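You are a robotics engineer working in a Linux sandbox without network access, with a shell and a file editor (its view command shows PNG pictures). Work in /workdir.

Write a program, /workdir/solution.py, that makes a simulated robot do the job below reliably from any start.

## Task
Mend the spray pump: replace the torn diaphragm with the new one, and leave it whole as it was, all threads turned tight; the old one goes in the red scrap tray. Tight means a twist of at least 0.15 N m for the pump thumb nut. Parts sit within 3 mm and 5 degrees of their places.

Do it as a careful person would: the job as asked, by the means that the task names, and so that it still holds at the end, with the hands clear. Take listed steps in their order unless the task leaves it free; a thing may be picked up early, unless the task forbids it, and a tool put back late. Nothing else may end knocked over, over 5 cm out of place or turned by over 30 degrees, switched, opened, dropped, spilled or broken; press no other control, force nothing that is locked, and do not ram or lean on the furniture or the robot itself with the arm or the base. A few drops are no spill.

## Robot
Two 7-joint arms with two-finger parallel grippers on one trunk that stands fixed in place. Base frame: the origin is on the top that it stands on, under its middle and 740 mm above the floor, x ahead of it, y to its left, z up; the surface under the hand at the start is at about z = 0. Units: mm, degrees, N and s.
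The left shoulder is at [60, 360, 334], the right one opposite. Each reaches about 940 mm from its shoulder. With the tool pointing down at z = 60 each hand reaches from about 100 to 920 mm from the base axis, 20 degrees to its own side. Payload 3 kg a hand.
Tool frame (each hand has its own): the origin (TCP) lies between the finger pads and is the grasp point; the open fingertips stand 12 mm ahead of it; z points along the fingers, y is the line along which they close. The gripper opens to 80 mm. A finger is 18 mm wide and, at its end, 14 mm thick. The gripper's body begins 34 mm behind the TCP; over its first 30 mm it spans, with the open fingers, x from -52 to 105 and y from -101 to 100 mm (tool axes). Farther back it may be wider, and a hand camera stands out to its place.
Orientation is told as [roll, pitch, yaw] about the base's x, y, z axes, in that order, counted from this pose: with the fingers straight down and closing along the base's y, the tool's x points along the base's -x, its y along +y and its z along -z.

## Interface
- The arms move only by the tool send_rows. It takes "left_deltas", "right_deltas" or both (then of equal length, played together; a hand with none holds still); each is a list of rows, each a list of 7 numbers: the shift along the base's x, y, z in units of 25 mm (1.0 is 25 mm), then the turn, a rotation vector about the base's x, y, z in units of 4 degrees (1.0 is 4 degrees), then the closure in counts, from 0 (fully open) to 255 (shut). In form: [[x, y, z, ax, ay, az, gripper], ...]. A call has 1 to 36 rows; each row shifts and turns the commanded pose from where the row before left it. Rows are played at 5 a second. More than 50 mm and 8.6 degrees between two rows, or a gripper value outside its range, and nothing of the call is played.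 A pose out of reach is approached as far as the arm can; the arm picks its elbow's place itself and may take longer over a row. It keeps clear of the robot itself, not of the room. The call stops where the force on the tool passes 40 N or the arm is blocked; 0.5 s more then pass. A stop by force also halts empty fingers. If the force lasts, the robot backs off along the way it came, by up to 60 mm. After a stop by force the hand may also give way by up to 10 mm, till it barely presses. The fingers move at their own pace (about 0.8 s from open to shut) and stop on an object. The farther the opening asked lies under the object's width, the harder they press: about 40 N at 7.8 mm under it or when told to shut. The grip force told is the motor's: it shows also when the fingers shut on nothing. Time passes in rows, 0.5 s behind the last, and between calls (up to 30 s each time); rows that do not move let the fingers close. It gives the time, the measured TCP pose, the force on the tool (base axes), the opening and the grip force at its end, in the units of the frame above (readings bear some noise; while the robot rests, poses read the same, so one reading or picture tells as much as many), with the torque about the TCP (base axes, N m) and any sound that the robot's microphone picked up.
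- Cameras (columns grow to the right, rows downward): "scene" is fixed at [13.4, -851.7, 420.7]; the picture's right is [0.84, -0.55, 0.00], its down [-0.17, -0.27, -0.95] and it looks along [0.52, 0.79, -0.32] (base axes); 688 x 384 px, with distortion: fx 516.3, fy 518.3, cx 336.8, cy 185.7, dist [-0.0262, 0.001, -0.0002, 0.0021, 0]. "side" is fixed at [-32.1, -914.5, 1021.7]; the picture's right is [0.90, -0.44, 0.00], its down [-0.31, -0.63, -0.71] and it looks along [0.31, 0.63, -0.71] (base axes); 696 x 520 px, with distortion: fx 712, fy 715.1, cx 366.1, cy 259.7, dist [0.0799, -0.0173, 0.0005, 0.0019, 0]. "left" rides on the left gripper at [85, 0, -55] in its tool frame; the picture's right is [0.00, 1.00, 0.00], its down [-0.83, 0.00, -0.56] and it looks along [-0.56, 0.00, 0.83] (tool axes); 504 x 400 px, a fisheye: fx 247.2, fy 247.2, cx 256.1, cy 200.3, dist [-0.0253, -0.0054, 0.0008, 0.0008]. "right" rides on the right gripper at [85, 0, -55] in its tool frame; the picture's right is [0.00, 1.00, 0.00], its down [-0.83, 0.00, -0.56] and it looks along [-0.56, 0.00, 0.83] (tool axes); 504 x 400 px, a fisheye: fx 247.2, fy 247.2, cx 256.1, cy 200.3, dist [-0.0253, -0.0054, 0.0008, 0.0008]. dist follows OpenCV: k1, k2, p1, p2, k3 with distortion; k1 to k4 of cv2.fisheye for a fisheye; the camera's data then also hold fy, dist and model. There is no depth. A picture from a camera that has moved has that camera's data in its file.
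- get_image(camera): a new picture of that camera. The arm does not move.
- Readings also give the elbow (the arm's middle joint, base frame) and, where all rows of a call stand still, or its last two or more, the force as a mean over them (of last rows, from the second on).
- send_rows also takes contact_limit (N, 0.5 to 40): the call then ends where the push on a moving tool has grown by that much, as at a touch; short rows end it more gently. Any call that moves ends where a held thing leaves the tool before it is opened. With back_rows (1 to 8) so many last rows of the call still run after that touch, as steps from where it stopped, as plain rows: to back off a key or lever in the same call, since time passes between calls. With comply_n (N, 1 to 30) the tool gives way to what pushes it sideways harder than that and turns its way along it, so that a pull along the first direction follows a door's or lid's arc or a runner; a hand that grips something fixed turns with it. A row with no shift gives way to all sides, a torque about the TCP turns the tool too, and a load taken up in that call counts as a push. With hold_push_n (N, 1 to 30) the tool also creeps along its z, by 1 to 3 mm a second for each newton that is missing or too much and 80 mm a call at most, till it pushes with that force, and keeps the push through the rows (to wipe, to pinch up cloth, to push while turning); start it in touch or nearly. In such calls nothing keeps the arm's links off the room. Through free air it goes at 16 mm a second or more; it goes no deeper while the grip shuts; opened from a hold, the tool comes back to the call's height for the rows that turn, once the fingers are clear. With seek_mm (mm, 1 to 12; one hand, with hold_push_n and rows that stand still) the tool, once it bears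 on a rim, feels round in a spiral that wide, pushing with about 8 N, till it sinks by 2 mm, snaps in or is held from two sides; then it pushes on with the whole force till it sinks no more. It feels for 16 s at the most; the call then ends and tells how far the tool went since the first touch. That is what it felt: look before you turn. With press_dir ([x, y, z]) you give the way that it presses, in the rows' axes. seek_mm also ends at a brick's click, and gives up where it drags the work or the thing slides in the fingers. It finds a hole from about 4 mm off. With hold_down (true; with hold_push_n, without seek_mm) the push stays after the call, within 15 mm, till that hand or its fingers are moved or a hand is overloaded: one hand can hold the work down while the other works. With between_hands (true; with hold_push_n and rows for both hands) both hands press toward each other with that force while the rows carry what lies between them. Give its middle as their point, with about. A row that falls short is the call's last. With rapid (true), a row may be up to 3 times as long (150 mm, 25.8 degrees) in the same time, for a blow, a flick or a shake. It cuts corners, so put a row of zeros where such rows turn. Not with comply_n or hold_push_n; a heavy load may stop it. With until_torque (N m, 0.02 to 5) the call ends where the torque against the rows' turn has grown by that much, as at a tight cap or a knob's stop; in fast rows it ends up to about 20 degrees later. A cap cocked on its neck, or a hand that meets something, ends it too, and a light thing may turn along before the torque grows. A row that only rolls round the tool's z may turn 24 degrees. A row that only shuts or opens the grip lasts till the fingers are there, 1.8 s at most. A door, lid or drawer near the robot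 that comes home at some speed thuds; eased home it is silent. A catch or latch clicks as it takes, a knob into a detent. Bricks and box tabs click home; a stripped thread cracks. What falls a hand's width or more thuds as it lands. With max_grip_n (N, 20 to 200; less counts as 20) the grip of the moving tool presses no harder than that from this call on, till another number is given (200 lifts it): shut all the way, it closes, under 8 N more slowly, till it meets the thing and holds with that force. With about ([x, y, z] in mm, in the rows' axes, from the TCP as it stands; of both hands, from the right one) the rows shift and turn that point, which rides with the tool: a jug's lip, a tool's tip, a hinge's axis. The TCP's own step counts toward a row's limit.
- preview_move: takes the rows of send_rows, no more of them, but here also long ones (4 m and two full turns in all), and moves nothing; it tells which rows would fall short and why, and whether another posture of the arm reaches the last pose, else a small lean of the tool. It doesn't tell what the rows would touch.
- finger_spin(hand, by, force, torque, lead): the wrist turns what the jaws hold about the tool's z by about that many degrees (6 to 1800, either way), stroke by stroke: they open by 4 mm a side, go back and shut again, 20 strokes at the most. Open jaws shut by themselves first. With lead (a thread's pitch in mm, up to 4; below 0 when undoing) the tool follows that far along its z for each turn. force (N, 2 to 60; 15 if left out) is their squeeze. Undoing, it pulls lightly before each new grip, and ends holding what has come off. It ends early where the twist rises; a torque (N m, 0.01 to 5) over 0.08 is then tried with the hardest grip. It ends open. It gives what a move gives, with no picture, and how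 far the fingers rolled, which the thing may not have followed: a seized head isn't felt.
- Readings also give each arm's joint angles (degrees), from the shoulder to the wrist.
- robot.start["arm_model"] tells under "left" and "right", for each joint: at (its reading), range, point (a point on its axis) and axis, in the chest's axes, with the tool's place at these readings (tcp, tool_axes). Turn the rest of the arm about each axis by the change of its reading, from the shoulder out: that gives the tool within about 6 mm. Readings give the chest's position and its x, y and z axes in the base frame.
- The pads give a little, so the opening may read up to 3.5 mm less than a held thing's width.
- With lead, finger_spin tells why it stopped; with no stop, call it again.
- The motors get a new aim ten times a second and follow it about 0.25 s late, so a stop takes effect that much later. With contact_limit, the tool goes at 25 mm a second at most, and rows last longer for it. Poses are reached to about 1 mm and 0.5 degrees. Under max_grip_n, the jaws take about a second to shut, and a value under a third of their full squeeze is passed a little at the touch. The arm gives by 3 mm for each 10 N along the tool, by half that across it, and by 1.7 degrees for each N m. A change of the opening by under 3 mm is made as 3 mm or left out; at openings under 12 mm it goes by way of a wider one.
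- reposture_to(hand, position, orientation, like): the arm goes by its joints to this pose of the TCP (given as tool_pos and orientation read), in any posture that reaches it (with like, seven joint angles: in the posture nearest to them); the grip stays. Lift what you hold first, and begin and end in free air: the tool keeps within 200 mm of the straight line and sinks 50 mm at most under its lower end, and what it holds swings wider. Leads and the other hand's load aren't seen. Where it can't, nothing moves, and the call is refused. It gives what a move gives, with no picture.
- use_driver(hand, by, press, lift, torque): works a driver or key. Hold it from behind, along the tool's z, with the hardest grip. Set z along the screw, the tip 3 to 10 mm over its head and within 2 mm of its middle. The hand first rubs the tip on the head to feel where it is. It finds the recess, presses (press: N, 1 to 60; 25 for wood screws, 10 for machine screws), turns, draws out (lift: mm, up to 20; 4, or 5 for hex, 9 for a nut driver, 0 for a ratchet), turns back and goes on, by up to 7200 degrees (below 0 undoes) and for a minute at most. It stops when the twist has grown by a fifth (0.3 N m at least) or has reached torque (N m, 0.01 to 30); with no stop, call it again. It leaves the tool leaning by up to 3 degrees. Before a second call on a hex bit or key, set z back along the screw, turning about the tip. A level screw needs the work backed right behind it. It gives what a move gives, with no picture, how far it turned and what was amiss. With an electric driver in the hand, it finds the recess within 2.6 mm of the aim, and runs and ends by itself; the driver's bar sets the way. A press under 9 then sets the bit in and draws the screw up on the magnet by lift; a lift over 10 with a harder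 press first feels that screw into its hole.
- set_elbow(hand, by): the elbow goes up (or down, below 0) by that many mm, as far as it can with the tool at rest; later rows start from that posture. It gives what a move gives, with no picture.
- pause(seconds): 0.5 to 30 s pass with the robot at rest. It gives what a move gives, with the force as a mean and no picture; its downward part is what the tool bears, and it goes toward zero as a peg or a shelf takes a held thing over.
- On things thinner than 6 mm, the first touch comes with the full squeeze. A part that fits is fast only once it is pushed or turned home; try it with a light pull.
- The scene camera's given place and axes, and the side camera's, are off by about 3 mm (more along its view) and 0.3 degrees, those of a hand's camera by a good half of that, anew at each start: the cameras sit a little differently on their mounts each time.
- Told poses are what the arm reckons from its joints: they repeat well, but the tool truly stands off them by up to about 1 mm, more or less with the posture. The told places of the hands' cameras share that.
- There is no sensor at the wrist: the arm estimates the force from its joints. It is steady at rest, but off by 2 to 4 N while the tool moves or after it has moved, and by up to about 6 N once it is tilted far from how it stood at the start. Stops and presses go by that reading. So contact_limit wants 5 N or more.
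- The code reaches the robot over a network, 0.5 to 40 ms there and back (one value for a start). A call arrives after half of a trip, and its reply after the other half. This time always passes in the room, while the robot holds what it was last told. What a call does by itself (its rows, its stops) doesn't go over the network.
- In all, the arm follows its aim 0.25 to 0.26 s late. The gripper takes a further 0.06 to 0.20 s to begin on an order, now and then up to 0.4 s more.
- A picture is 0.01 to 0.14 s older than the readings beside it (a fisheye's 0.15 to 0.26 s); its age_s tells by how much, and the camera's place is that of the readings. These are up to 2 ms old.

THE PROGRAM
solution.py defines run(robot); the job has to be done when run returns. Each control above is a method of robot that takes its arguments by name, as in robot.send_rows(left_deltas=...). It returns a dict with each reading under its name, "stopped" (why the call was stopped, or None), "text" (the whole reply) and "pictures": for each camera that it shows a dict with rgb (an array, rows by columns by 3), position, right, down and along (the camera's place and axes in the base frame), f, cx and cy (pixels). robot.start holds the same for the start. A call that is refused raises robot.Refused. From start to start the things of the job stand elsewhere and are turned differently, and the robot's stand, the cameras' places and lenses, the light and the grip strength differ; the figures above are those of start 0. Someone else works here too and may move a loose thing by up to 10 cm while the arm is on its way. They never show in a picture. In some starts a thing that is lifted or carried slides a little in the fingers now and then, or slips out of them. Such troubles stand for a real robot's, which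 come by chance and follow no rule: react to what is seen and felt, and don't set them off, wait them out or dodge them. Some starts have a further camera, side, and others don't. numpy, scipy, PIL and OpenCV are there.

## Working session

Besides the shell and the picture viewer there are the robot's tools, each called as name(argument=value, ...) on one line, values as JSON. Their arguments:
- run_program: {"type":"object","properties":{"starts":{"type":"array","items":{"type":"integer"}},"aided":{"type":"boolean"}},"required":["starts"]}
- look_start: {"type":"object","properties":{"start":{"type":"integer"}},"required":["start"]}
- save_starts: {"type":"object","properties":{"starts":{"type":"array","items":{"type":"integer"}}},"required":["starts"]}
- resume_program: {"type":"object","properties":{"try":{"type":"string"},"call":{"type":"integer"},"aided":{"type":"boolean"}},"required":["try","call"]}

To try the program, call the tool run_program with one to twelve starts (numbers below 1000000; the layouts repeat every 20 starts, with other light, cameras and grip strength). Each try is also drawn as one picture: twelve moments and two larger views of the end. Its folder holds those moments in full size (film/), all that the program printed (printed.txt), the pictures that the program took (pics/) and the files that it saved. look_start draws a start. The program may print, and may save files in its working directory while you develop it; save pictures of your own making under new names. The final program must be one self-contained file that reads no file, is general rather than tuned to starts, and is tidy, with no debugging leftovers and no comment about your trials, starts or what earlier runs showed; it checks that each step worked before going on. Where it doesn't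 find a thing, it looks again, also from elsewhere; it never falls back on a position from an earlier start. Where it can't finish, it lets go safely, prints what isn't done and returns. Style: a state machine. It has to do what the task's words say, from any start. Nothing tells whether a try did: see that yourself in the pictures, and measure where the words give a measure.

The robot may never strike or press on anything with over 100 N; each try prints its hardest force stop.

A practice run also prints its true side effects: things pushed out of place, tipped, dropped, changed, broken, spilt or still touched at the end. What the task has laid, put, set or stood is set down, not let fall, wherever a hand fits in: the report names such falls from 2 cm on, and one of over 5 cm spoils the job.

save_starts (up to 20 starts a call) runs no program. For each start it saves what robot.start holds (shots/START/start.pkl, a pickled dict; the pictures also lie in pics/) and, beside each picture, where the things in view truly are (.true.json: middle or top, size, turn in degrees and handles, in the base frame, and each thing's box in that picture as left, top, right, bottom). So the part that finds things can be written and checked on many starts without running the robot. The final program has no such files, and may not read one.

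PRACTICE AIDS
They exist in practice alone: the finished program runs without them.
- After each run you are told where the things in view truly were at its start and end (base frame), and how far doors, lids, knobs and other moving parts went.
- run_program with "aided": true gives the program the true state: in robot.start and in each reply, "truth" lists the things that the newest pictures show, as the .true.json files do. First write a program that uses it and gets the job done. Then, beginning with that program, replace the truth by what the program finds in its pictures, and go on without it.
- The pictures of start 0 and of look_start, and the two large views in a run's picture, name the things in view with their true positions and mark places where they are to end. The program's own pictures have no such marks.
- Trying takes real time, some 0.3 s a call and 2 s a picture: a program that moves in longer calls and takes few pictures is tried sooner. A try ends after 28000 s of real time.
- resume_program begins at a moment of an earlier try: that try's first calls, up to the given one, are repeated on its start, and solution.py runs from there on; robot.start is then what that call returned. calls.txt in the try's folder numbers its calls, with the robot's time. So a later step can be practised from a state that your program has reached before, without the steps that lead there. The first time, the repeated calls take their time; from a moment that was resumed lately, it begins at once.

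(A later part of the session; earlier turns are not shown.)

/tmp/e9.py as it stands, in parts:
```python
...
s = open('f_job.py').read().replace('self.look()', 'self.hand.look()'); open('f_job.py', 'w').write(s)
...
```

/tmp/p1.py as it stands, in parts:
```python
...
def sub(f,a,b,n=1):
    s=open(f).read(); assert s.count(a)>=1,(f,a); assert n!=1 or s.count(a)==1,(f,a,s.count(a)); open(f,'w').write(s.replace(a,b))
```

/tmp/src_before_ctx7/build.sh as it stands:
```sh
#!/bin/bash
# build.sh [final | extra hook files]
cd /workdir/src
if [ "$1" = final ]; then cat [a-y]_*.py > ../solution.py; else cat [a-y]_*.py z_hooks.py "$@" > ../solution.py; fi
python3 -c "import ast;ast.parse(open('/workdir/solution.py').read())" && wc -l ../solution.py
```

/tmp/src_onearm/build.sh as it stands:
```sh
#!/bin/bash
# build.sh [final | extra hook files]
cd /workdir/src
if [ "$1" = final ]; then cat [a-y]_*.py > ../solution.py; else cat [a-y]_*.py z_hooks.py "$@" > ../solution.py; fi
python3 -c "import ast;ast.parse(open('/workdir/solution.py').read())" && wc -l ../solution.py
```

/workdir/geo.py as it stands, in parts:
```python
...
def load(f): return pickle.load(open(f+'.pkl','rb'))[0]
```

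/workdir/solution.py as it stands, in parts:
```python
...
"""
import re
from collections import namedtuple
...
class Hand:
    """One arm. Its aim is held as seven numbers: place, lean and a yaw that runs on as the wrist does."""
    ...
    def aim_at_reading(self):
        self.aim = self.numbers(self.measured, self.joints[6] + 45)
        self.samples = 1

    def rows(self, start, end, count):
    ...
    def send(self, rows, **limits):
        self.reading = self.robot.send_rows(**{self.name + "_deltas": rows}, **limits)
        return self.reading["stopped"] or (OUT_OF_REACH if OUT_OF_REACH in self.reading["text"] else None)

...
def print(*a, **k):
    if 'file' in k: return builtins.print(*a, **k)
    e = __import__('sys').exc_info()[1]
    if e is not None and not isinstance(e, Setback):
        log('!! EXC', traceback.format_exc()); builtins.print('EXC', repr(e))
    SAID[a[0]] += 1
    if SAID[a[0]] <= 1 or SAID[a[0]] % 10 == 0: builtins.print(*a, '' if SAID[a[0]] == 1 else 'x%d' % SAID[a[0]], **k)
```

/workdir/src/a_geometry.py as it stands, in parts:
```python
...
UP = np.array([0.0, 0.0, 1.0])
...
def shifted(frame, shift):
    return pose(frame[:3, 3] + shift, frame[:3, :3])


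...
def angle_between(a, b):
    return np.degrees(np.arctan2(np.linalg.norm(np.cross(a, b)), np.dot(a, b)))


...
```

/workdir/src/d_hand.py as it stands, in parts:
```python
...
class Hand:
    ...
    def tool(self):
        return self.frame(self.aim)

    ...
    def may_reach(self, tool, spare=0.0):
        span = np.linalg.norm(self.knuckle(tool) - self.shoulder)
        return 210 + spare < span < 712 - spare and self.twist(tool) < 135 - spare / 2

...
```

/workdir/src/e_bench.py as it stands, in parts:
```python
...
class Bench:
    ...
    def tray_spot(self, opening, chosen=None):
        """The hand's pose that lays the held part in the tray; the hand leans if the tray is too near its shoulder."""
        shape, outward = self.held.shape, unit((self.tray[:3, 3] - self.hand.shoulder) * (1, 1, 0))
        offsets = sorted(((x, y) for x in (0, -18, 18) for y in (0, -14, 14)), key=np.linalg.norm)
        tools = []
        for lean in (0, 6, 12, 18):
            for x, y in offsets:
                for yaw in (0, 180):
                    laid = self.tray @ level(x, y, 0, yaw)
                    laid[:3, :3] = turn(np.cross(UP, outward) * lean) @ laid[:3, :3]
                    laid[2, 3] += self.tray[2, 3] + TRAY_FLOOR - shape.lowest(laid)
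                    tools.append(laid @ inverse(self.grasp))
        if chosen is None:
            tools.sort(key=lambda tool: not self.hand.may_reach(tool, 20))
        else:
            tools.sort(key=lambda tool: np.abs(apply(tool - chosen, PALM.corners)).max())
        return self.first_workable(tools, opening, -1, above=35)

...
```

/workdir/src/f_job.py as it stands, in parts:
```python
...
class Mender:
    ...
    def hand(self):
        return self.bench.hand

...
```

```bash
cd /workdir/src; cat > /tmp/e6.py <<'EOF'
exec(open('/tmp/p1.py').read())
sub('e_bench.py', "for lean in (0, 6, 12, 18):", "for lean in range(0, 31, 6):")
sub('e_bench.py', '''            tools.sort(key=lambda tool: not self.hand.may_reach(tool, 20))
''', '''            tools.sort(key=lambda tool: (angle_between(tool[:3, 2], -UP) > 21, not self.hand.may_reach(tool, 20),
                                         not self.hand.may_reach(shifted(tool, UP * 75), 20)))
''')
EOF
python3 /tmp/e6.py; python3 t5.py 2>&1 | cut -c1-150; sed -i 's/SALT2/SALT3/' x_drop.txt; ./build.sh x_drop.txt
```

```text
0 [5, 17, 4, 4, 2, 1, array([ 0., -0.,  0.]), 'yyyyy'] 1.9s
1 [5, 0, 5, 3, 0, 1, array([ 0., -0.,  0.]), 'yyyyy'] 2.4s
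2 [5, 10, 3, 0, 4, 1, array([-0.,  6.,  0.]), 'yyyyy'] 1.4s
3 [5, 0, 4, 0, 4, 1, array([10., 15., -0.]), 'yyyyy'] 7.2s
4 [5, 0, 3, 17, 2, 1, array([ 3.,  5., -0.]), 'yyyyy'] 2.9s
5 [5, 0, 0, 4, 0, 1, array([ 0., -0.,  0.]), 'yyyyy'] 2.1s
6 [5, 0, 3, 3, 0, 1, array([ 0., -0.,  0.]), 'yyyyy'] 2.4s
7 [5, 0, 0, 0, 0, 1, array([ 7., 17., -0.]), 'yyyyy'] 4.1s
8 [5, 0, 3, 0, 2, 1, array([ 0., -0.,  0.]), 'Nyyyy', array([ 245., -441.,   21.,  -18.,   18.,    0., -135.])] 2.0s
9 [5, 0, 0, 0, 2, 1, array([ 7., 17., -0.]), 'yyyyy'] 2.9s
10 [5, 17, 4, 4, 2, 1, array([ 0., -0.,  0.]), 'yyyyy'] 1.4s
11 [5, 0, 3, 3, 0, 1, array([10., 15., -0.]), 'yyyyy'] 1.9s
12 [5, 0, 0, 0, 2, 1, array([ 7., 17., -0.]), 'Nyyyy', array([ 207., -278.,   19.,   -8.,   13.,    0., -150.])] 3.9s
13 [5, 0, 3, 40, 2, 1, array([ 3.,  5., -0.]), 'Nyyyy', array([ 164., -236.,   21.,    0.,   25.,   -0., -180.])] 2.8s
14 [5, 0, 3, 0, 89, 1, array([ 7., 17., -0.]), 'yyyyy'] 4.5s
15 [5, 0, 0, 2, 2, 1, array([ 7., 17., -0.]), 'yyyyy'] 3.4s
16 [5, 0, 4, 0, 2, 1, array([ 3.,  5., -0.]), 'yyyyy'] 4.0s
17 [5, 0, 4, 2, 2, 1, array([ 0., -0.,  0.]), 'yyyyy'] 3.1s
18 [5, 3, 3, 2, 0, 1, array([ 7., 17., -0.]), 'yyyyy'] 2.4s
19 [5, 0, 0, 2, 4, 1, array([ 2., 18., -0.]), 'yyyyy'] 1.5s
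1930 ../solution.py
```

run_program(starts=[60,61,63,64,67,68,71,74], aided=true)

```text
start 60: the program ran to its end; ended at 951 s after 596 calls; force stops 0; side effects: none; picture: runs/040_start60/film.png
truly, at the start (base frame, mm): new diaphragm middle [237.0, -223.0, 7.0], turned -100.0 degrees; valve plate middle [330.0, -100.0, 51.0], turned -90.0 degrees; pump head middle [337.0, -100.0, 67.0], turned -90.0 degrees; pump thumb nut middle [330.0, -62.0, 76.0], turned -90.0 degrees; pump thumb nut middle [330.0, -138.0, 76.0], turned -90.0 degrees; torn diaphragm middle [330.0, -100.0, 48.0], turned -90.0 degrees; red scrap tray top [350.0, 280.0, 4.0], turned -90.0 degrees; pump leaflet middle [670.0, -202.0, 133.0], turned -87.0 degrees; scrap tray middle [350.0, 280.0, 11.0], turned -90.0 degrees
truly, at the end (base frame, mm): new diaphragm middle [330.0, -100.0, 48.0], turned -90.0 degrees; valve plate middle [330.0, -100.0, 51.0], turned -90.0 degrees; pump head middle [337.0, -100.0, 67.0], turned -90.0 degrees; pump thumb nut middle [330.0, -62.0, 76.0], turned 14.0 degrees; pump thumb nut middle [330.0, -138.0, 76.0], turned 35.0 degrees; torn diaphragm middle [365.0, 261.0, 11.0], turned -90.0 degrees; red scrap tray top [350.0, 280.0, 4.0], turned -90.0 degrees; pump leaflet middle [670.0, -202.0, 133.0], turned -87.0 degrees
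unscrew, inlet thumb nut: it slipped out of the fingers 
The pump is mended and the torn diaphragm lies in the tray.

start 61: the program ran to its end; ended at 866 s after 594 calls; force stops 0; side effects: none; picture: runs/040_start61/film.png
truly, at the start (base frame, mm): new diaphragm middle [283.0, -249.0, 7.0], turned -80.0 degrees; valve plate middle [330.0, -100.0, 51.0], turned -90.0 degrees; pump head middle [336.0, -100.0, 67.0], turned -90.0 degrees; pump thumb nut middle [330.0, -62.0, 76.0], turned -90.0 degrees; pump thumb nut middle [330.0, -138.0, 76.0], turned -90.0 degrees; torn diaphragm middle [330.0, -100.0, 48.0], turned -90.0 degrees; red scrap tray top [350.0, 280.0, 4.0], turned -90.0 degrees; pump leaflet middle [615.0, -119.0, 133.0], turned -103.0 degrees
truly, at the end (base frame, mm): new diaphragm middle [330.0, -101.0, 48.0], turned -90.0 degrees; valve plate middle [330.0, -101.0, 51.0], turned -90.0 degrees; pump head middle [337.0, -101.0, 67.0], turned -90.0 degrees; pump thumb nut middle [330.0, -62.0, 76.0], turned -20.0 degrees; pump thumb nut middle [330.0, -138.0, 76.0], turned 35.0 degrees; torn diaphragm middle [365.0, 280.0, 11.0], turned -90.0 degrees; red scrap tray top [350.0, 280.0, 4.0], turned -90.0 degrees; pump leaflet middle [615.0, -119.0, 133.0], turned -103.0 degrees
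fit, new diaphragm: it slipped out of the fingers 
fit, pump head: it slipped out of the fingers 
The pump is mended and the torn diaphragm lies in the tray.

start 63: the program ran to its end; ended at 1427 s after 1044 calls; force stops 0; side effects: none; picture: runs/040_start63/film.png
truly, at the start (base frame, mm): new diaphragm middle [250.0, -388.0, 7.0], turned 64.0 degrees; valve plate middle [230.0, -150.0, 51.0], turned -90.0 degrees; pump head middle [237.0, -150.0, 67.0], turned -90.0 degrees; pump thumb nut middle [230.0, -112.0, 76.0], turned -90.0 degrees; pump thumb nut middle [230.0, -188.0, 76.0], turned -90.0 degrees; torn diaphragm middle [230.0, -150.0, 48.0], turned -90.0 degrees; red scrap tray top [250.0, 230.0, 4.0], turned -90.0 degrees; pump leaflet middle [477.0, -38.0, 133.0], turned -95.0 degrees
truly, at the end (base frame, mm): new diaphragm middle [230.0, -150.0, 48.0], turned 90.0 degrees; valve plate middle [231.0, -151.0, 51.0], turned -90.0 degrees; pump head middle [237.0, -151.0, 67.0], turned -90.0 degrees; pump thumb nut middle [230.0, -112.0, 76.0], turned -17.0 degrees; pump thumb nut middle [230.0, -188.0, 76.0], turned 32.0 degrees; torn diaphragm middle [264.0, 212.0, 11.0], turned -90.0 degrees; red scrap tray top [251.0, 229.0, 4.0], turned -90.0 degrees; pump leaflet middle [477.0, -38.0, 133.0], turned -95.0 degrees
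set_aside, valve plate: it slipped out of the fingers 
set_aside, valve plate: there is no room to set it down 
regroup, valve plate: there is no room to set it down 
set_aside, valve plate: there was no way to take hold of it 
set_aside, valve plate: the arm stopped: out of reach 
regroup, valve plate: it slipped out of the fingers 
find, valve plate: it is not to be seen 
discard, torn diaphragm: it slipped out of the fingers 
fit, valve plate: it slipped out of the fingers 
The pump is mended and the torn diaphragm lies in the tray.

start 64: the program ran to its end; ended at 1227 s after 979 calls; force stops 0; side effects: none; picture: runs/040_start64/film.png
truly, at the start (base frame, mm): new diaphragm middle [317.0, -338.0, 7.0], turned 128.0 degrees; valve plate middle [280.0, -150.0, 51.0], turned -90.0 degrees; pump head middle [287.0, -150.0, 67.0], turned -90.0 degrees; pump thumb nut middle [280.0, -112.0, 76.0], turned -90.0 degrees; pump thumb nut middle [280.0, -188.0, 76.0], turned -90.0 degrees; torn diaphragm middle [280.0, -150.0, 48.0], turned -90.0 degrees; red scrap tray top [300.0, 230.0, 4.0], turned -90.0 degrees; pump leaflet middle [535.0, -222.0, 133.0], turned -88.0 degrees
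truly, at the end (base frame, mm): new diaphragm middle [280.0, -151.0, 48.0], turned 91.0 degrees; valve plate middle [279.0, -151.0, 51.0], turned -90.0 degrees; pump head middle [286.0, -150.0, 67.0], turned -90.0 degrees; pump thumb nut middle [280.0, -112.0, 76.0], turned 101.0 degrees; pump thumb nut middle [280.0, -188.0, 76.0], turned 62.0 degrees; torn diaphragm middle [315.0, 212.0, 11.0], turned -90.0 degrees; red scrap tray top [300.0, 230.0, 4.0], turned -90.0 degrees; pump leaflet middle [535.0, -222.0, 133.0], turned -88.0 degrees
fit, new diaphragm: it slipped out of the fingers 
set_aside, new diaphragm: it slipped out of the fingers 
fit, valve plate: it slipped out of the fingers 
fit, pump head: it slipped out of the fingers 
The pump is mended and the torn diaphragm lies in the tray.

start 67: the program ran to its end; ended at 606 s after 1280 calls; force stops 0; side effects: none; picture: runs/040_start67/film.png
truly, at the start (base frame, mm): new diaphragm middle [295.0, -321.0, 7.0], turned 141.0 degrees; valve plate middle [230.0, -100.0, 51.0], turned -90.0 degrees; pump head middle [237.0, -100.0, 67.0], turned -90.0 degrees; pump thumb nut middle [230.0, -62.0, 76.0], turned -90.0 degrees; pump thumb nut middle [230.0, -138.0, 76.0], turned -90.0 degrees; torn diaphragm middle [230.0, -100.0, 48.0], turned -90.0 degrees; red scrap tray top [250.0, 280.0, 4.0], turned -90.0 degrees; pump leaflet middle [543.0, 3.0, 133.0], turned -92.0 degrees
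truly, at the end (base frame, mm): new diaphragm middle [230.0, -100.0, 49.0], turned 90.0 degrees; valve plate middle [318.0, -232.0, 6.0], turned 125.0 degrees; pump head middle [291.0, 110.0, 10.0], turned -90.0 degrees; pump thumb nut middle [290.0, 20.0, 14.0], turned 14.0 degrees; pump thumb nut middle [334.0, -175.0, 14.0], turned -35.0 degrees; torn diaphragm middle [263.0, 279.0, 11.0], turned -89.0 degrees; red scrap tray top [251.0, 279.0, 4.0], turned -90.0 degrees; pump leaflet middle [543.0, 3.0, 133.0], turned -92.0 degrees
fit, valve plate: it slipped out of the fingers 
set_aside, valve plate: there was no way to take hold of it 
set_aside, valve plate: it slipped out of the fingers 
choose, pump: the arm stopped: out of reach 
choose, pump: the arm stopped: out of reach x10
choose, pump: the arm stopped: out of reach x20
choose, pump: the arm stopped: out of reach x30
Not done: the inlet thumb nut is not on the pump; the outlet thumb nut is not on the pump; the pump head is not on the pump; the valve plate is not on the pump; the inlet thumb nut is not tight; the outlet thumb nut is not tight.

start 68: the program ran to its end; ended at 1442 s after 1106 calls; force stops 0; side effects: none; picture: runs/040_start68/film.png
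truly, at the start (base frame, mm): new diaphragm middle [246.0, -440.0, 7.0], turned -169.0 degrees; valve plate middle [330.0, -200.0, 51.0], turned -90.0 degrees; pump head middle [337.0, -200.0, 67.0], turned -90.0 degrees; pump thumb nut middle [330.0, -162.0, 76.0], turned -90.0 degrees; pump thumb nut middle [330.0, -238.0, 76.0], turned -90.0 degrees; torn diaphragm middle [330.0, -200.0, 48.0], turned -90.0 degrees; red scrap tray top [350.0, 180.0, 4.0], turned -90.0 degrees; pump leaflet middle [545.0, -218.0, 133.0], turned -98.0 degrees; scrap tray middle [350.0, 180.0, 11.0], turned -90.0 degrees
truly, at the end (base frame, mm): new diaphragm middle [330.0, -200.0, 48.0], turned -90.0 degrees; valve plate middle [330.0, -200.0, 51.0], turned -90.0 degrees; pump head middle [337.0, -200.0, 67.0], turned -90.0 degrees; pump thumb nut middle [330.0, -162.0, 76.0], turned 106.0 degrees; pump thumb nut middle [330.0, -238.0, 76.0], turned 62.0 degrees; torn diaphragm middle [350.0, 180.0, 11.0], turned -90.0 degrees; red scrap tray top [350.0, 180.0, 4.0], turned -90.0 degrees; pump leaflet middle [545.0, -218.0, 133.0], turned -98.0 degrees
unscrew, outlet thumb nut: it slipped out of the fingers 
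set_aside, pump head: it slipped out of the fingers 
discard, torn diaphragm: it slipped out of the fingers 
find, outlet thumb nut: it is not to be seen 
fit, new diaphragm: it slipped out of the fingers 
fit, valve plate: it slipped out of the fingers 
find, valve plate: it is not to be seen 
set_aside, valve plate: it slipped out of the fingers 
The pump is mended and the torn diaphragm lies in the tray.

start 71: the program ran to its end; ended at 1345 s after 1067 calls; force stops 0; side effects: none; picture: runs/040_start71/film.png
truly, at the start (base frame, mm): new diaphragm middle [314.0, -284.0, 7.0], turned 157.0 degrees; valve plate middle [230.0, -150.0, 51.0], turned -90.0 degrees; pump head middle [237.0, -150.0, 67.0], turned -90.0 degrees; pump thumb nut middle [230.0, -112.0, 76.0], turned -90.0 degrees; pump thumb nut middle [230.0, -188.0, 76.0], turned -90.0 degrees; torn diaphragm middle [230.0, -150.0, 48.0], turned -90.0 degrees; red scrap tray top [250.0, 230.0, 4.0], turned -90.0 degrees; pump leaflet middle [572.0, -144.0, 133.0], turned -91.0 degrees; scrap tray middle [250.0, 230.0, 11.0], turned -90.0 degrees
truly, at the end (base frame, mm): new diaphragm middle [230.0, -150.0, 48.0], turned 90.0 degrees; valve plate middle [230.0, -151.0, 51.0], turned -90.0 degrees; pump head middle [236.0, -151.0, 67.0], turned -90.0 degrees; pump thumb nut middle [230.0, -112.0, 76.0], turned 98.0 degrees; pump thumb nut middle [230.0, -188.0, 76.0], turned 61.0 degrees; torn diaphragm middle [264.0, 230.0, 11.0], turned -90.0 degrees; red scrap tray top [251.0, 229.0, 4.0], turned -90.0 degrees; pump leaflet middle [572.0, -144.0, 133.0], turned -91.0 degrees
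set_aside, valve plate: it slipped out of the fingers 
fit, pump head: it slipped out of the fingers 
fit, pump head: the arm stopped: out of reach 
The pump is mended and the torn diaphragm lies in the tray.

start 74: the program ran to its end; ended at 919 s after 655 calls; force stops 0; side effects: none; picture: runs/040_start74/film.png
truly, at the start (base frame, mm): new diaphragm middle [273.0, -246.0, 7.0], turned -92.0 degrees; valve plate middle [230.0, -100.0, 51.0], turned -90.0 degrees; pump head middle [237.0, -100.0, 67.0], turned -90.0 degrees; pump thumb nut middle [230.0, -62.0, 76.0], turned -90.0 degrees; pump thumb nut middle [230.0, -138.0, 76.0], turned -90.0 degrees; torn diaphragm middle [230.0, -100.0, 48.0], turned -90.0 degrees; red scrap tray top [250.0, 280.0, 4.0], turned -90.0 degrees; pump leaflet middle [481.0, 0.0, 133.0], turned -101.0 degrees
truly, at the end (base frame, mm): new diaphragm middle [230.0, -100.0, 48.0], turned -90.0 degrees; valve plate middle [230.0, -101.0, 51.0], turned -90.0 degrees; pump head middle [237.0, -100.0, 67.0], turned -90.0 degrees; pump thumb nut middle [230.0, -62.0, 76.0], turned 90.0 degrees; pump thumb nut middle [230.0, -138.0, 76.0], turned -154.0 degrees; torn diaphragm middle [264.0, 279.0, 11.0], turned -88.0 degrees; red scrap tray top [251.0, 280.0, 4.0], turned -90.0 degrees; pump leaflet middle [481.0, 0.0, 133.0], turned -101.0 degrees
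unscrew, outlet thumb nut: it slipped out of the fingers 
fit, new diaphragm: it slipped out of the fingers 
The pump is mended and the torn diaphragm lies in the tray.
```

```bash
cd /workdir/runs; sed -n '/INJECT/,$p' 040_start67/log.txt | grep -v "touch\|see_seated" | cut -c1-220 | head -48; echo; grep "!!\|any_grip\|parking None" 040_start63/log.txt | cut -c1-220 | head -40;  grep "!! stop" 040_start71/log.txt | cut -c1-220
```

```text
  401.2 !! INJECT drop of valve plate [225.2 -81.3  96. ]
  401.2 !! SETBACK it slipped out of the fingers
  401.2 == regroup valve plate lost 
  404.0 == find valve plate lost 
  413.7   #40 see_unmoved inlet thumb nut True ag 0.91 table [290.5  20.1   0.4] yaw 148.2 tilt 0.0
  413.7   #40 see_anyhow valve plate True ag 0.36 astray [178.    2.2  12.4] yaw 27.5 tilt 179.5
  413.7   !! truth [([178.0, 2.0, 6.0], -152.0, 180)] | seen [178.    2.3   6.4] astray
  436.1   #45 see_unmoved inlet thumb nut True ag 0.93 table [290.2  20.3   0.2] yaw 148.9 tilt 0.0
  436.1   #45 see_anyhow valve plate True ag 0.59 astray [177.9   2.5  12.5] yaw 27.4 tilt 179.7
  436.1   !! truth [([178.0, 2.0, 6.0], -152.0, 180)] | seen [177.9   2.5   6.5] astray
  436.1 == set_aside valve plate astray 
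  436.1   any_grip None
  436.1 !! SETBACK there was no way to take hold of it
  436.1 == regroup valve plate astray 
  454.4 == calibrate_other   !! RIGHT
  471.2 == find valve plate lost !! RIGHT
  487.1   #53 see_unmoved inlet thumb nut True ag 0.88 table [289.8  19.8   0.4] yaw 148.6 tilt 0.0
  487.1   #53 see_anyhow valve plate True ag 0.61 astray [177.5   1.9  13.2] yaw 27.6 tilt 179.8
  487.1   !! truth [([178.0, 2.0, 6.0], -152.0, 180)] | seen [177.5   1.9   7.2] astray
  487.1 == set_aside valve plate astray !! RIGHT
  487.1   any_grip (array([202.8,  15.1,  18.9, -23.2,  44.3,   0. ,  27.6]), 54, 'slant', 75)
  496.9   #54 see_unmoved valve plate True ag 0.90 astray [177.7   2.1  12.3] yaw 27.6 tilt 179.6
  496.9   any_grip (array([202.1,  14.8,  18.5, -20.8,  39.9,   0. ,  27.6]), 54, 'slant', 80)
  500.4   #55 see_unmoved valve plate True ag 1.00 astray [177.9   2.3  12.6] yaw 27.6 tilt 179.5
  500.4   any_grip (array([202.3,  15. ,  18.9, -20.8,  39.9,   0. ,  27.6]), 54, 'slant', 80)
  509.2   #56 grasp True ag 0.98 [15.9  0.2 24.2] up [-40.9  -0.4  40.1] yaw 0.0 op 53.2
  509.2   parking [ 304.7 -248.4   75.3  -54.3   -2.1    0.   -87.2]
  517.5 !! INJECT drop of valve plate [ 272.2 -164.3  147.1]
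  517.5 !! SETBACK it slipped out of the fingers
  517.5 == regroup valve plate lost !! RIGHT
  520.3   !! stop out of reach [ 271.9 -164.1  146.7] ["the arm would meet the robot's body"] [-36.1, -53.7, 95.5, 147.0, 28.9, 78.8, 118.8]
  521.1   !! stop out of reach [ 272.  -164.2  146.7] ["the arm would meet the robot's body"] [-36.1, -53.7, 95.5, 147.0, 28.9, 78.8, 118.7]
  521.1 !! SETBACK the arm stopped: out of reach
  521.1 == regroup   !! RIGHT
  522.7   !! stop out of reach [ 272.  -164.2  146.8] ["the arm would meet the robot's body"] [-36.1, -53.7, 95.5, 147.0, 28.9, 78.8, 118.7]
  523.5   !! stop out of reach [ 272.  -164.2  146.7] ["the arm would meet the robot's body"] [-36.1, -53.7, 95.5, 147.0, 28.9, 78.8, 118.7]
  523.5 !! SETBACK the arm stopped: out of reach
  523.5 == regroup   !! RIGHT
  525.0   !! stop out of reach [ 272.  -164.2  146.7] ["the arm would meet the robot's body"] [-36.1, -53.7, 95.5, 147.0, 28.9, 78.8, 118.7]
  525.8   !! stop out of reach [ 272.  -164.2  146.8] ["the arm would meet the robot's body"] [-36.1, -53.7, 95.5, 147.0, 28.9, 78.8, 118.7]
  525.8 !! SETBACK the arm stopped: out of reach
  525.8 == regroup   !! RIGHT
  527.3   !! stop out of reach [ 272.  -164.2  146.8] ["the arm would meet the robot's body"] [-36.1, -53.7, 95.5, 147.0, 28.9, 78.8, 118.7]
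  528.1   !! stop out of reach [ 272.  -164.2  146.8] ["the arm would meet the robot's body"] [-36.1, -53.7, 95.5, 147.0, 28.9, 78.8, 118.7]
  528.1 !! SETBACK the arm stopped: out of reach
  528.1 == regroup   !! RIGHT
  529.6   !! stop out of reach [ 272.  -164.2  146.7] ["the arm would meet the robot's body"] [-36.1, -53.7, 95.5, 147.0, 28.9, 78.8, 118.7]
  530.5   !! stop out of reach [ 272.  -164.2  146.7] ["the arm would meet the robot's body"] [-36.1, -53.7, 95.5, 147.0, 28.9, 78.8, 118.7]

  307.8 !! INJECT drop of valve plate [199.7 -45.2  96. ]
  307.8 !! SETBACK it slipped out of the fingers
  321.8   !! truth [([145.0, -83.0, 6.0], -104.0, 180)] | seen [144.8 -82.7   6.9] astray
  321.8   any_grip (array([ 150.9,  -59.2,   19.5,  -29. ,    7.6,    0. , -104.6]), 54, 'slant', 75)
  331.5   any_grip (array([ 151.7,  -55. ,   16.4,  -24.2,    6.3,    0. , -104.8]), 54, 'slant', 80)
  334.4   any_grip (array([ 151.7,  -55.1,   16.4,  -24.2,    6.3,    0. , -104.8]), 54, 'slant', 80)
  343.1   parking None
  343.1 !! SETBACK there is no room to set it down
  349.7   parking None
  349.7 !! SETBACK there is no room to set it down
  374.4   !! truth [([145.0, -84.0, 6.0], -105.0, 180)] | seen [144.8 -83.    6.9] astray
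  374.4   any_grip (array([ 151. ,  -59.5,   19.5,  -29. ,    7.6,    0. , -104.9]), 54, 'slant', 75)
  384.1   any_grip (array([ 152.2,  -55.4,   16.4,  -24.2,    6.3,    0. , -104.8]), 54, 'slant', 80)
  387.1   any_grip (array([ 152. ,  -55.6,   16.3,  -24.2,    6.4,    0. , -104.8]), 54, 'slant', 80)
  402.8 !! INJECT drop of valve plate [151.6 -55.3  95.7]
  402.8 !! SETBACK it slipped out of the fingers
  417.1   !! truth [([145.0, -83.0, 6.0], -105.0, 180)] | seen [143.3 -82.6  10.1] astray
  417.1   any_grip None
  417.1 !! SETBACK there was no way to take hold of it
  434.1 == calibrate_other   !! RIGHT
  451.4 == find valve plate lost !! RIGHT
  471.5   !! truth [([145.0, -83.0, 6.0], -105.0, 180)] | seen [144.9 -83.    6.7] astray
  471.5 == set_aside valve plate astray !! RIGHT
  471.5   any_grip (array([151.2, -58.4,  19.1, -33.9,   8.5,   0. ,  75.5]), 54, 'slant', 90)
  482.1   any_grip (array([151.1, -57.4,  16.3, -33.9,   8.6,   0. ,  75.6]), 54, 'slant', 90)
  505.1   !! stop out of reach [ 423.2 -341.2  326.6] ['joint 3, 7 at its end (1 is at the shoulder)'] [-148.2, 2.8, 161.8, 123.7, -17.6, 104.8, 118.4]
  505.1 !! SETBACK the arm stopped: out of reach
  505.1 == regroup valve plate hand !! RIGHT
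  505.1   !! unwind [-148.2, 2.8, 161.8, 123.7, -17.6, 104.8, 118.4]
  507.4   !! stop out of reach [ 423.8 -341.5  357.2] ['joint 3, 7 at its end (1 is at the shoulder)'] [-146.5, 4.4, 160.6, 120.9, -18.2, 109.1, 119.0]
  508.3   !! stop out of reach [ 425.4 -343.4  359.9] ['joint 3, 7 at its end (1 is at the shoulder)'] [-146.2, 6.3, 160.3, 121.9, -18.9, 107.3, 119.0]
  510.4   !! stop out of reach [ 425.9 -344.9  390.7] ['joint 3, 7 at its end (1 is at the shoulder)'] [-144.8, 7.6, 159.3, 118.7, -19.6, 111.6, 119.0]
  511.3   !! stop out of reach [ 427.  -346.2  393.6] ['joint 3, 7 at its end (1 is at the shoulder)'] [-149.2, 9.3, 163.8, 119.9, -20.2, 109.4, 118.8]
  513.4   !! stop out of reach [ 427.8 -346.9  423.9] ['joint 3, 7 at its end (1 is at the shoulder)'] [-148.4, 9.9, 163.3, 116.0, -20.6, 113.7, 119.0]
  514.3   !! stop out of reach [ 429.5 -349.   427.8] ['joint 3, 7 at its end (1 is at the shoulder)'] [-147.9, 11.8, 163.1, 117.1, -21.5, 111.8, 119.1]
  516.4   !! stop out of reach [ 429.2 -349.9  457.8] ['joint 3, 7 at its end (1 is at the shoulder)'] [-147.8, 11.8, 163.2, 112.8, -21.8, 116.2, 118.7]
  517.3   !! stop out of reach [ 430.4 -351.5  460.6] ['joint 3, 7 at its end (1 is at the shoulder)'] [-147.2, 13.8, 163.1, 113.9, -22.8, 114.2, 118.8]
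  520.2 !! INJECT drop of valve plate [ 430.8 -351.7  490.7]
  521.4   !! stop out of reach [ 431.5 -352.5  491.3] ['joint 3, 7 at its end (1 is at the shoulder)'] [-147.1, 13.4, 163.4, 109.2, -23.4, 118.2, 118.8]
  522.3   !! stop out of reach [ 432.6 -354.9  495. ] ['joint 3, 7 at its end (1 is at the shoulder)'] [-146.8, 15.2, 163.2, 110.2, -24.0, 116.2, 119.0]
  609.4   !! stop stopped in row 3 (left hand): the held thing left the tool; the commanded pose is now the measured one [284.9  18.3  97.4] [] [73.9, 6.4, -16.1, 154.5, 5.2, 19.4, -37.5]
  643.5   !! stop stopped in row 5 (left hand): the held thing left the tool; the commanded pose is now the measured one [287.7   9.2  39.1] [] [77.2, 19.4, -15.1, 150.2, 23.3, 11.9, -49.3]
  759.2   !! stop out of reach [255.9 -92.7  97.3] ['joint 1 at its end (1 is at the shoulder)'] [163.8, -94.4, -92.7, 131.7, -95.2, 90.9, 25.8]
  762.7   !! stop out of reach [276.4 -97.1 120.4] ['joint 1 at its end (1 is at the shoulder)'] [163.6, -93.4, -89.9, 129.5, -92.5, 92.1, 22.9]
  766.3   !! stop out of reach [ 289.8 -100.7  136.6] ['joint 1 at its end (1 is at the shoulder)'] [163.7, -83.9, -90.8, 127.8, -85.7, 85.5, 21.1]
  770.0   !! stop out of reach [ 297.3 -103.   148.8] ['joint 1 at its end (1 is at the shoulder)'] [163.7, -80.3, -90.5, 126.8, -82.5, 83.6, 19.9]
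  887.5   !! stop out of reach [255.7 -92.5  97. ] ['joint 1 at its end (1 is at the shoulder)'] [163.9, -94.2, -92.8, 131.6, -95.0, 90.8, 25.2]
  891.0   !! stop out of reach [275.6 -96.9 120.4] ['joint 1 at its end (1 is at the shoulder)'] [163.7, -93.1, -89.9, 129.5, -92.3, 92.1, 22.8]
  894.6   !! stop out of reach [ 289.  -100.5  137.2] ['joint 1 at its end (1 is at the shoulder)'] [163.9, -83.1, -91.0, 127.8, -85.1, 85.2, 21.0]
```

```bash
cd /workdir/runs; grep -n " 50[45]\.[0-9] s" 040_start63/calls.txt | tail -4; grep -n " 5\(1[789]\|20\)\.[0-9] s" 040_start67/calls.txt | head -8;  sed -n '/  482.1/,/  505.1/p' 040_start63/log.txt | cut -c1-200; cat > /workdir/src/x_exp2.txt <<'EOF'
def run(robot):
    h = Hand(robot, 'right'); h.closure = 255.0
    print(h.aim, h.joints, robot.start['right_elbow'], [j['range'] for j in robot.start['arm_model']['right']['joints']] if 'arm_model' in robot.start else '')
    for ch in (np.r_[0,0,0,0,0,0,-24.], np.r_[0,0,0,0,0,0,-24.],np.r_[0,0,0,0,0,0,24.]):
        h.send(h.rows(h.aim, h.aim + ch, 4)); print(h.reading['text'][:260].replace('\n',' '), h.joints); h.aim_at_reading(); print(h.aim)
    for by in (-60, 120):
        try:
            h.reading = robot.set_elbow(hand='right', by=by); print(h.reading['text'][:100], h.joints)
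        except robot.Refused as e: print('refused', e)
    for like in ([0,0,0,130,0,50,-45], None):
        try:
            h.reading = robot.reposture_to(hand='right', position=[400,-300,330], orientation=[0,0,-45], **(dict(like=like) if like else {})); print(h.reading['text'][:100], h.joints)
        except robot.Refused as e: print('refused', e)
EOF
cd ../src; cat [a-y]_*.py x_exp2.txt > ../solution.py; sed -i '1,/^import re/s/^import re/import re; import numpy; numpy.set_printoptions(precision=1,suppress=True)/' ../solution.py
```

```text
381:381 505.2 s preview_move
382:382 505.3 s preview_move
383:383 505.3 s preview_move
384:384 505.3 s preview_move
417:417 517.5 s send_rows
418:418 518.4 s send_rows
419:419 520.3 s send_rows
420:420 520.3 s preview_move
421:421 520.3 s preview_move
422:422 520.3 s preview_move
423:423 520.4 s preview_move
424:424 520.4 s preview_move
  482.1   #46 see_unmoved valve plate True ag 1.00 astray [144.6 -82.5  12.4] yaw 75.6 tilt 179.4
  482.1   any_grip (array([151.1, -57.4,  16.3, -33.9,   8.6,   0. ,  75.6]), 54, 'slant', 90)
  487.3   touch 9 False [151.4 -57.3  16. ] short 0.5 F [-1.5, -0.1, -1.2]
  490.2   touch 18 False [151.1 -57.6  41.6] short 0.3 F [-0.4, -0.1, -3.5]
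  491.2   #47 grasp True ag 0.97 [19.1  0.6 18.3] up [-33.2  -0.1  46.7] yaw -0.1 op 53.3
  491.2   parking [ 493.4 -414.6   75.2  -27.1   47.5    0.  -150. ]
  505.1   !! stop out of reach [ 423.2 -341.2  326.6] ['joint 3, 7 at its end (1 is at the shoulder)'] [-148.2, 2.8, 161.8, 123.7, -17.6, 104.8, 118.4]
```

```bash
cd /workdir/runs; sed -n 372,382p 040_start63/calls.txt
```

```text
372 495.0 s preview_move
373 498.7 s send_rows
374 505.1 s send_rows
375 505.1 s preview_move
376 505.1 s preview_move
377 505.1 s preview_move
378 505.2 s preview_move
379 505.2 s preview_move
380 505.2 s preview_move
381 505.2 s preview_move
382 505.3 s preview_move
```

resume_program(try="040_start63", call=381)

```text
start 63: the program crashed; ended at 505 s after 0 calls; force stops 0; side effects: dp valves is still touched; picture: runs/041_start63/film.png
truly, at the start (base frame, mm): new diaphragm middle [250.0, -388.0, 7.0], turned 64.0 degrees; valve plate middle [230.0, -150.0, 51.0], turned -90.0 degrees; pump head middle [237.0, -150.0, 67.0], turned -90.0 degrees; pump thumb nut middle [230.0, -112.0, 76.0], turned -90.0 degrees; pump thumb nut middle [230.0, -188.0, 76.0], turned -90.0 degrees; torn diaphragm middle [230.0, -150.0, 48.0], turned -90.0 degrees; red scrap tray top [250.0, 230.0, 4.0], turned -90.0 degrees; pump leaflet middle [477.0, -38.0, 133.0], turned -95.0 degrees
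truly, at the end (base frame, mm): new diaphragm middle [250.0, -388.0, 7.0], turned 64.0 degrees; valve plate middle [408.0, -338.0, 302.0], turned 129.0 degrees; pump head middle [290.0, 60.0, 10.0], turned -90.0 degrees; pump thumb nut middle [290.0, -30.0, 14.0], turned -82.0 degrees; pump thumb nut middle [200.0, -30.0, 14.0], turned -36.0 degrees; torn diaphragm middle [230.0, -150.0, 48.0], turned -90.0 degrees; red scrap tray top [250.0, 230.0, 4.0], turned -90.0 degrees; pump leaflet middle [477.0, -38.0, 133.0], turned -95.0 degrees
Traceback (most recent call last):
  File "solution.py", line 1827, in run
    print(h.aim, h.joints, robot.start['right_elbow'], [j['range'] for j in robot.start['arm_model']['right']['joints']] if 'arm_model' in robot.start else '')
                                                                            ~~~~~~~~~~~~~~~~~~~~~~~~~~~~~~~~~^^^^^^^^^^
KeyError: 'joints'
```

```bash
cd /workdir; python3 -c "
import pickle;s=pickle.load(open('shots/0/start.pkl','rb'));m=s['arm_model']['right'];print(m.keys() if isinstance(m,dict) else type(m))
print(str(m)[:1200])"; sed -i "s/, \[j\['range'\] for j in .*$/)/" solution.py; tail -14 solution.py | head -3
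```

```text
dict_keys(['at', 'range', 'point', 'axis', 'slides', 'tcp', 'tool_axes'])
{'at': [1.05, 0.1, -0.89, 121.7, -0.01, 58.21, 0.23], 'range': [[-164.0, 164.0], [-99.0, 99.0], [-164.0, 164.0], [6.0, 174.0], [-164.0, 164.0], [-33.0, 179.0], [-209.0, 119.0]], 'point': [[60.0, -360.0, 0.0], [60.0, -360.0, 0.0], [60.5, -360.0, 316.0], [143.0, -359.8, 315.9], [512.9, -358.7, 183.7], [512.9, -358.7, 183.7], [600.9, -358.5, 76.7]], 'axis': [[0.0, 0.0, 1.0], [-0.0184, 0.9998, 0.0], [0.0017, 0.0, 1.0], [-0.0029, 1.0, 0.0], [0.8499, 0.0024, -0.5269], [-0.003, 1.0, -0.0002], [-0.0002, -0.0002, -1.0]], 'slides': [False, False, False, False, False, False, False], 'tcp': [600.8, -358.5, -23.3], 'tool_axes': [[-1.0, 0.001, 0.0002], [0.001, 1.0, -0.0002], [-0.0002, -0.0002, -1.0]]}
    Mender(robot).run()
def run(robot):
    h = Hand(robot, 'right'); h.closure = 255.0
```

resume_program(try="040_start63", call=381)

```text
start 63: the program ran to its end; ended at 514 s after 7 calls; force stops 0; side effects: dp valves is still touched; picture: runs/042_start63/film.png
truly, at the start (base frame, mm): new diaphragm middle [250.0, -388.0, 7.0], turned 64.0 degrees; valve plate middle [230.0, -150.0, 51.0], turned -90.0 degrees; pump head middle [237.0, -150.0, 67.0], turned -90.0 degrees; pump thumb nut middle [230.0, -112.0, 76.0], turned -90.0 degrees; pump thumb nut middle [230.0, -188.0, 76.0], turned -90.0 degrees; torn diaphragm middle [230.0, -150.0, 48.0], turned -90.0 degrees; red scrap tray top [250.0, 230.0, 4.0], turned -90.0 degrees; pump leaflet middle [477.0, -38.0, 133.0], turned -95.0 degrees
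truly, at the end (base frame, mm): new diaphragm middle [250.0, -388.0, 7.0], turned 64.0 degrees; valve plate middle [388.0, -288.0, 306.0], turned 135.0 degrees; pump head middle [290.0, 60.0, 10.0], turned -90.0 degrees; pump thumb nut middle [290.0, -30.0, 14.0], turned -82.0 degrees; pump thumb nut middle [200.0, -30.0, 14.0], turned -36.0 degrees; torn diaphragm middle [230.0, -150.0, 48.0], turned -90.0 degrees; red scrap tray top [250.0, 230.0, 4.0], turned -90.0 degrees; pump leaflet middle [477.0, -38.0, 133.0], turned -95.0 degrees
[ 423.2 -341.4  326.5  -28.4   39.4    0.   258.3] [-148.1, 2.8, 161.7, 123.7, -17.6, 104.8, 118.4] [126.9, -349.1, 652.9]
t: 506.0 left_tool_pos: [379.8, 679.9, 420.1] left_orientation: [0.2, 0.2, -0.1] left_ft_force: [-0.8, -1.0, 0.5] left_ft_torque: [0.05, 0.08, -0.32] left_opening: 78.5 left_grip_force: 0.0 left_joint angles: [-123.4, 79.3, 124.9, 119.7, -61.6, 113.6, 5.6] lef [-148.1, 2.6, 161.6, 123.5, -17.7, 105.0, 118.8]
[ 423.5 -341.9  327.4  -28.5   39.6    0.   257.8]
t: 506.7 left_tool_pos: [379.8, 679.9, 420.1] left_orientation: [0.2, 0.2, -0.1] left_ft_force: [-0.8, -1.0, 0.5] left_ft_torque: [0.06, 0.08, -0.33] left_opening: 78.5 left_grip_force: 0.1 left_joint angles: [-123.4, 79.3, 124.9, 119.7, -61.6, 113.6, 5.6] lef [-148.1, 2.6, 161.5, 123.4, -17.7, 105.0, 118.7]
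[ 424.3 -342.6  326.9  -28.5   39.6    0.   257.8]
t: 508.0 left_tool_pos: [379.8, 679.9, 420.1] left_orientation: [0.2, 0.2, -0.1] left_ft_force: [-0.7, -1.1, 0.6] left_ft_torque: [0.06, 0.09, -0.33] left_opening: 78.5 left_grip_force: 0.2 left_joint angles: [-123.4, 79.3, 124.9, 119.7, -61.6, 113.6, 5.6] lef [-145.7, 2.6, 159.1, 123.4, -17.6, 105.2, 95.3]
[ 424.1 -342.4  327.2  -28.3   39.8    0.   -78.8]
t: 510.5
left_tool_pos: [379.8, 679.9, 420.1]
left_orientation: [0.2, 0.2, -0.1]
left_ft_force: [-0. [-74.8, 34.3, 98.6, 120.6, -32.6, 118.1, 118.3]
t: 511.8
left_tool_pos: [379.7, 680.1, 420.1]
left_orientation: [0.2, 0.2, -0.1]
left_ft_force: [-0. [-87.6, 11.1, 103.8, 122.7, -22.5, 108.2, 101.8]
refused it found no way there; nothing moved
t: 513.9
left_tool_pos: [379.9, 679.8, 420.1]
left_orientation: [0.2, 0.2, -0.1]
left_ft_force: [-1. [-109.3, 60.4, 129.5, 150.2, -42.9, 80.9, 92.9]
```

```bash
cd /workdir; python3 -c "
import pickle;s=pickle.load(open('shots/0/start.pkl','rb'));m=s['arm_model']['left']
for k in m: print(k,m[k])
for n in (1,2,3,4):
  s=pickle.load(open('shots/%d/start.pkl'%n,'rb'));print(s['right_orientation'],s['right_tool_pos'],s['right_joint angles'],s['arm_model']['right']['range'][6],s['arm_model']['left']['range'][6],s['arm_model']['left']['axis'][6])
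"; grep -n "side" src/[a-y]_*.py | grep "self.side\|hand.side\|other.side"
```

```text
at [19.77, 12.26, 4.34, 103.9, -0.94, 63.89, 24.35]
range [[-164.0, 164.0], [-99.0, 99.0], [-164.0, 164.0], [6.0, 174.0], [-164.0, 164.0], [-33.0, 179.0], [-209.0, 119.0]]
point [[60.0, 360.0, 0.0], [60.0, 360.0, 0.0], [123.1, 337.3, 308.8], [196.7, 304.2, 291.4], [544.2, 147.8, 196.4], [544.2, 147.8, 196.4], [624.2, 111.3, 89.3]]
axis [[0.0, 0.0, -1.0], [0.3383, 0.9411, 0.0], [-0.1998, 0.0718, -0.9772], [0.4069, 0.9133, -0.0161], [-0.8172, 0.3718, 0.4403], [0.4135, 0.9105, -0.0013], [0.0008, 0.0011, 1.0]]
slides [False, False, False, False, False, False, False]
tcp [624.1, 111.2, -10.7]
tool_axes [[-1.0, 0.0014, 0.0008], [0.0014, 1.0, -0.0011], [-0.0008, -0.0011, -1.0]]
[0.0, -0.1, 0.0] [584.5, -345.0, 288.1] [0.4, -1.2, 1.2, 126.8, 0.0, 54.3, 1.7] [-209.0, 119.0] [-209.0, 119.0] [0.0004, -0.0003, 1.0]
[0.0, 0.0, -0.1] [536.1, -238.2, 320.6] [9.0, -8.8, 5.2, 130.3, 1.0, 58.4, 13.7] [-209.0, 119.0] [-209.0, 119.0] [-0.0012, 0.0012, 1.0]
[0.0, 0.0, 0.0] [411.5, -511.4, 340.1] [-24.4, -29.6, 1.1, 146.9, 0.6, 62.7, -23.8] [-209.0, 119.0] [-209.0, 119.0] [0.0004, -0.0005, 1.0]
[0.0, 0.1, 0.0] [457.8, -456.5, 346.7] [-13.6, -24.8, 0.0, 141.9, 0.0, 62.9, -13.6] [-209.0, 119.0] [-209.0, 119.0] [-0.0008, -0.0011, 1.0]
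src/d_hand.py:35:        self.robot, self.name, self.side = robot, name, 1 if name == "left" else -1
src/d_hand.py:36:        self.shoulder = np.array([60.0, 360.0 * self.side, 334.0])
src/d_hand.py:184:                        like=[-self.side * float(heading(outward)), 0, 0, 130, 0, 50, -45])
src/e_bench.py:312:            tools = (tool_pose(place + (x, y * hand.side, z), yaw) for x, y, z in (
src/f_job.py:52:            self.go(other.plumb((330, 60 * other.side, 380)))
src/f_job.py:53:            other.move(other.plumb((380, 680 * other.side, 420)))
src/f_job.py:55:            hand.move(hand.plumb((330, 60 * hand.side, 380)))
src/f_job.py:58:        return [tool_pose((x, y * self.hand.side, 320), yaw * self.hand.side) for x, y, yaw in LOOKOUTS]
```

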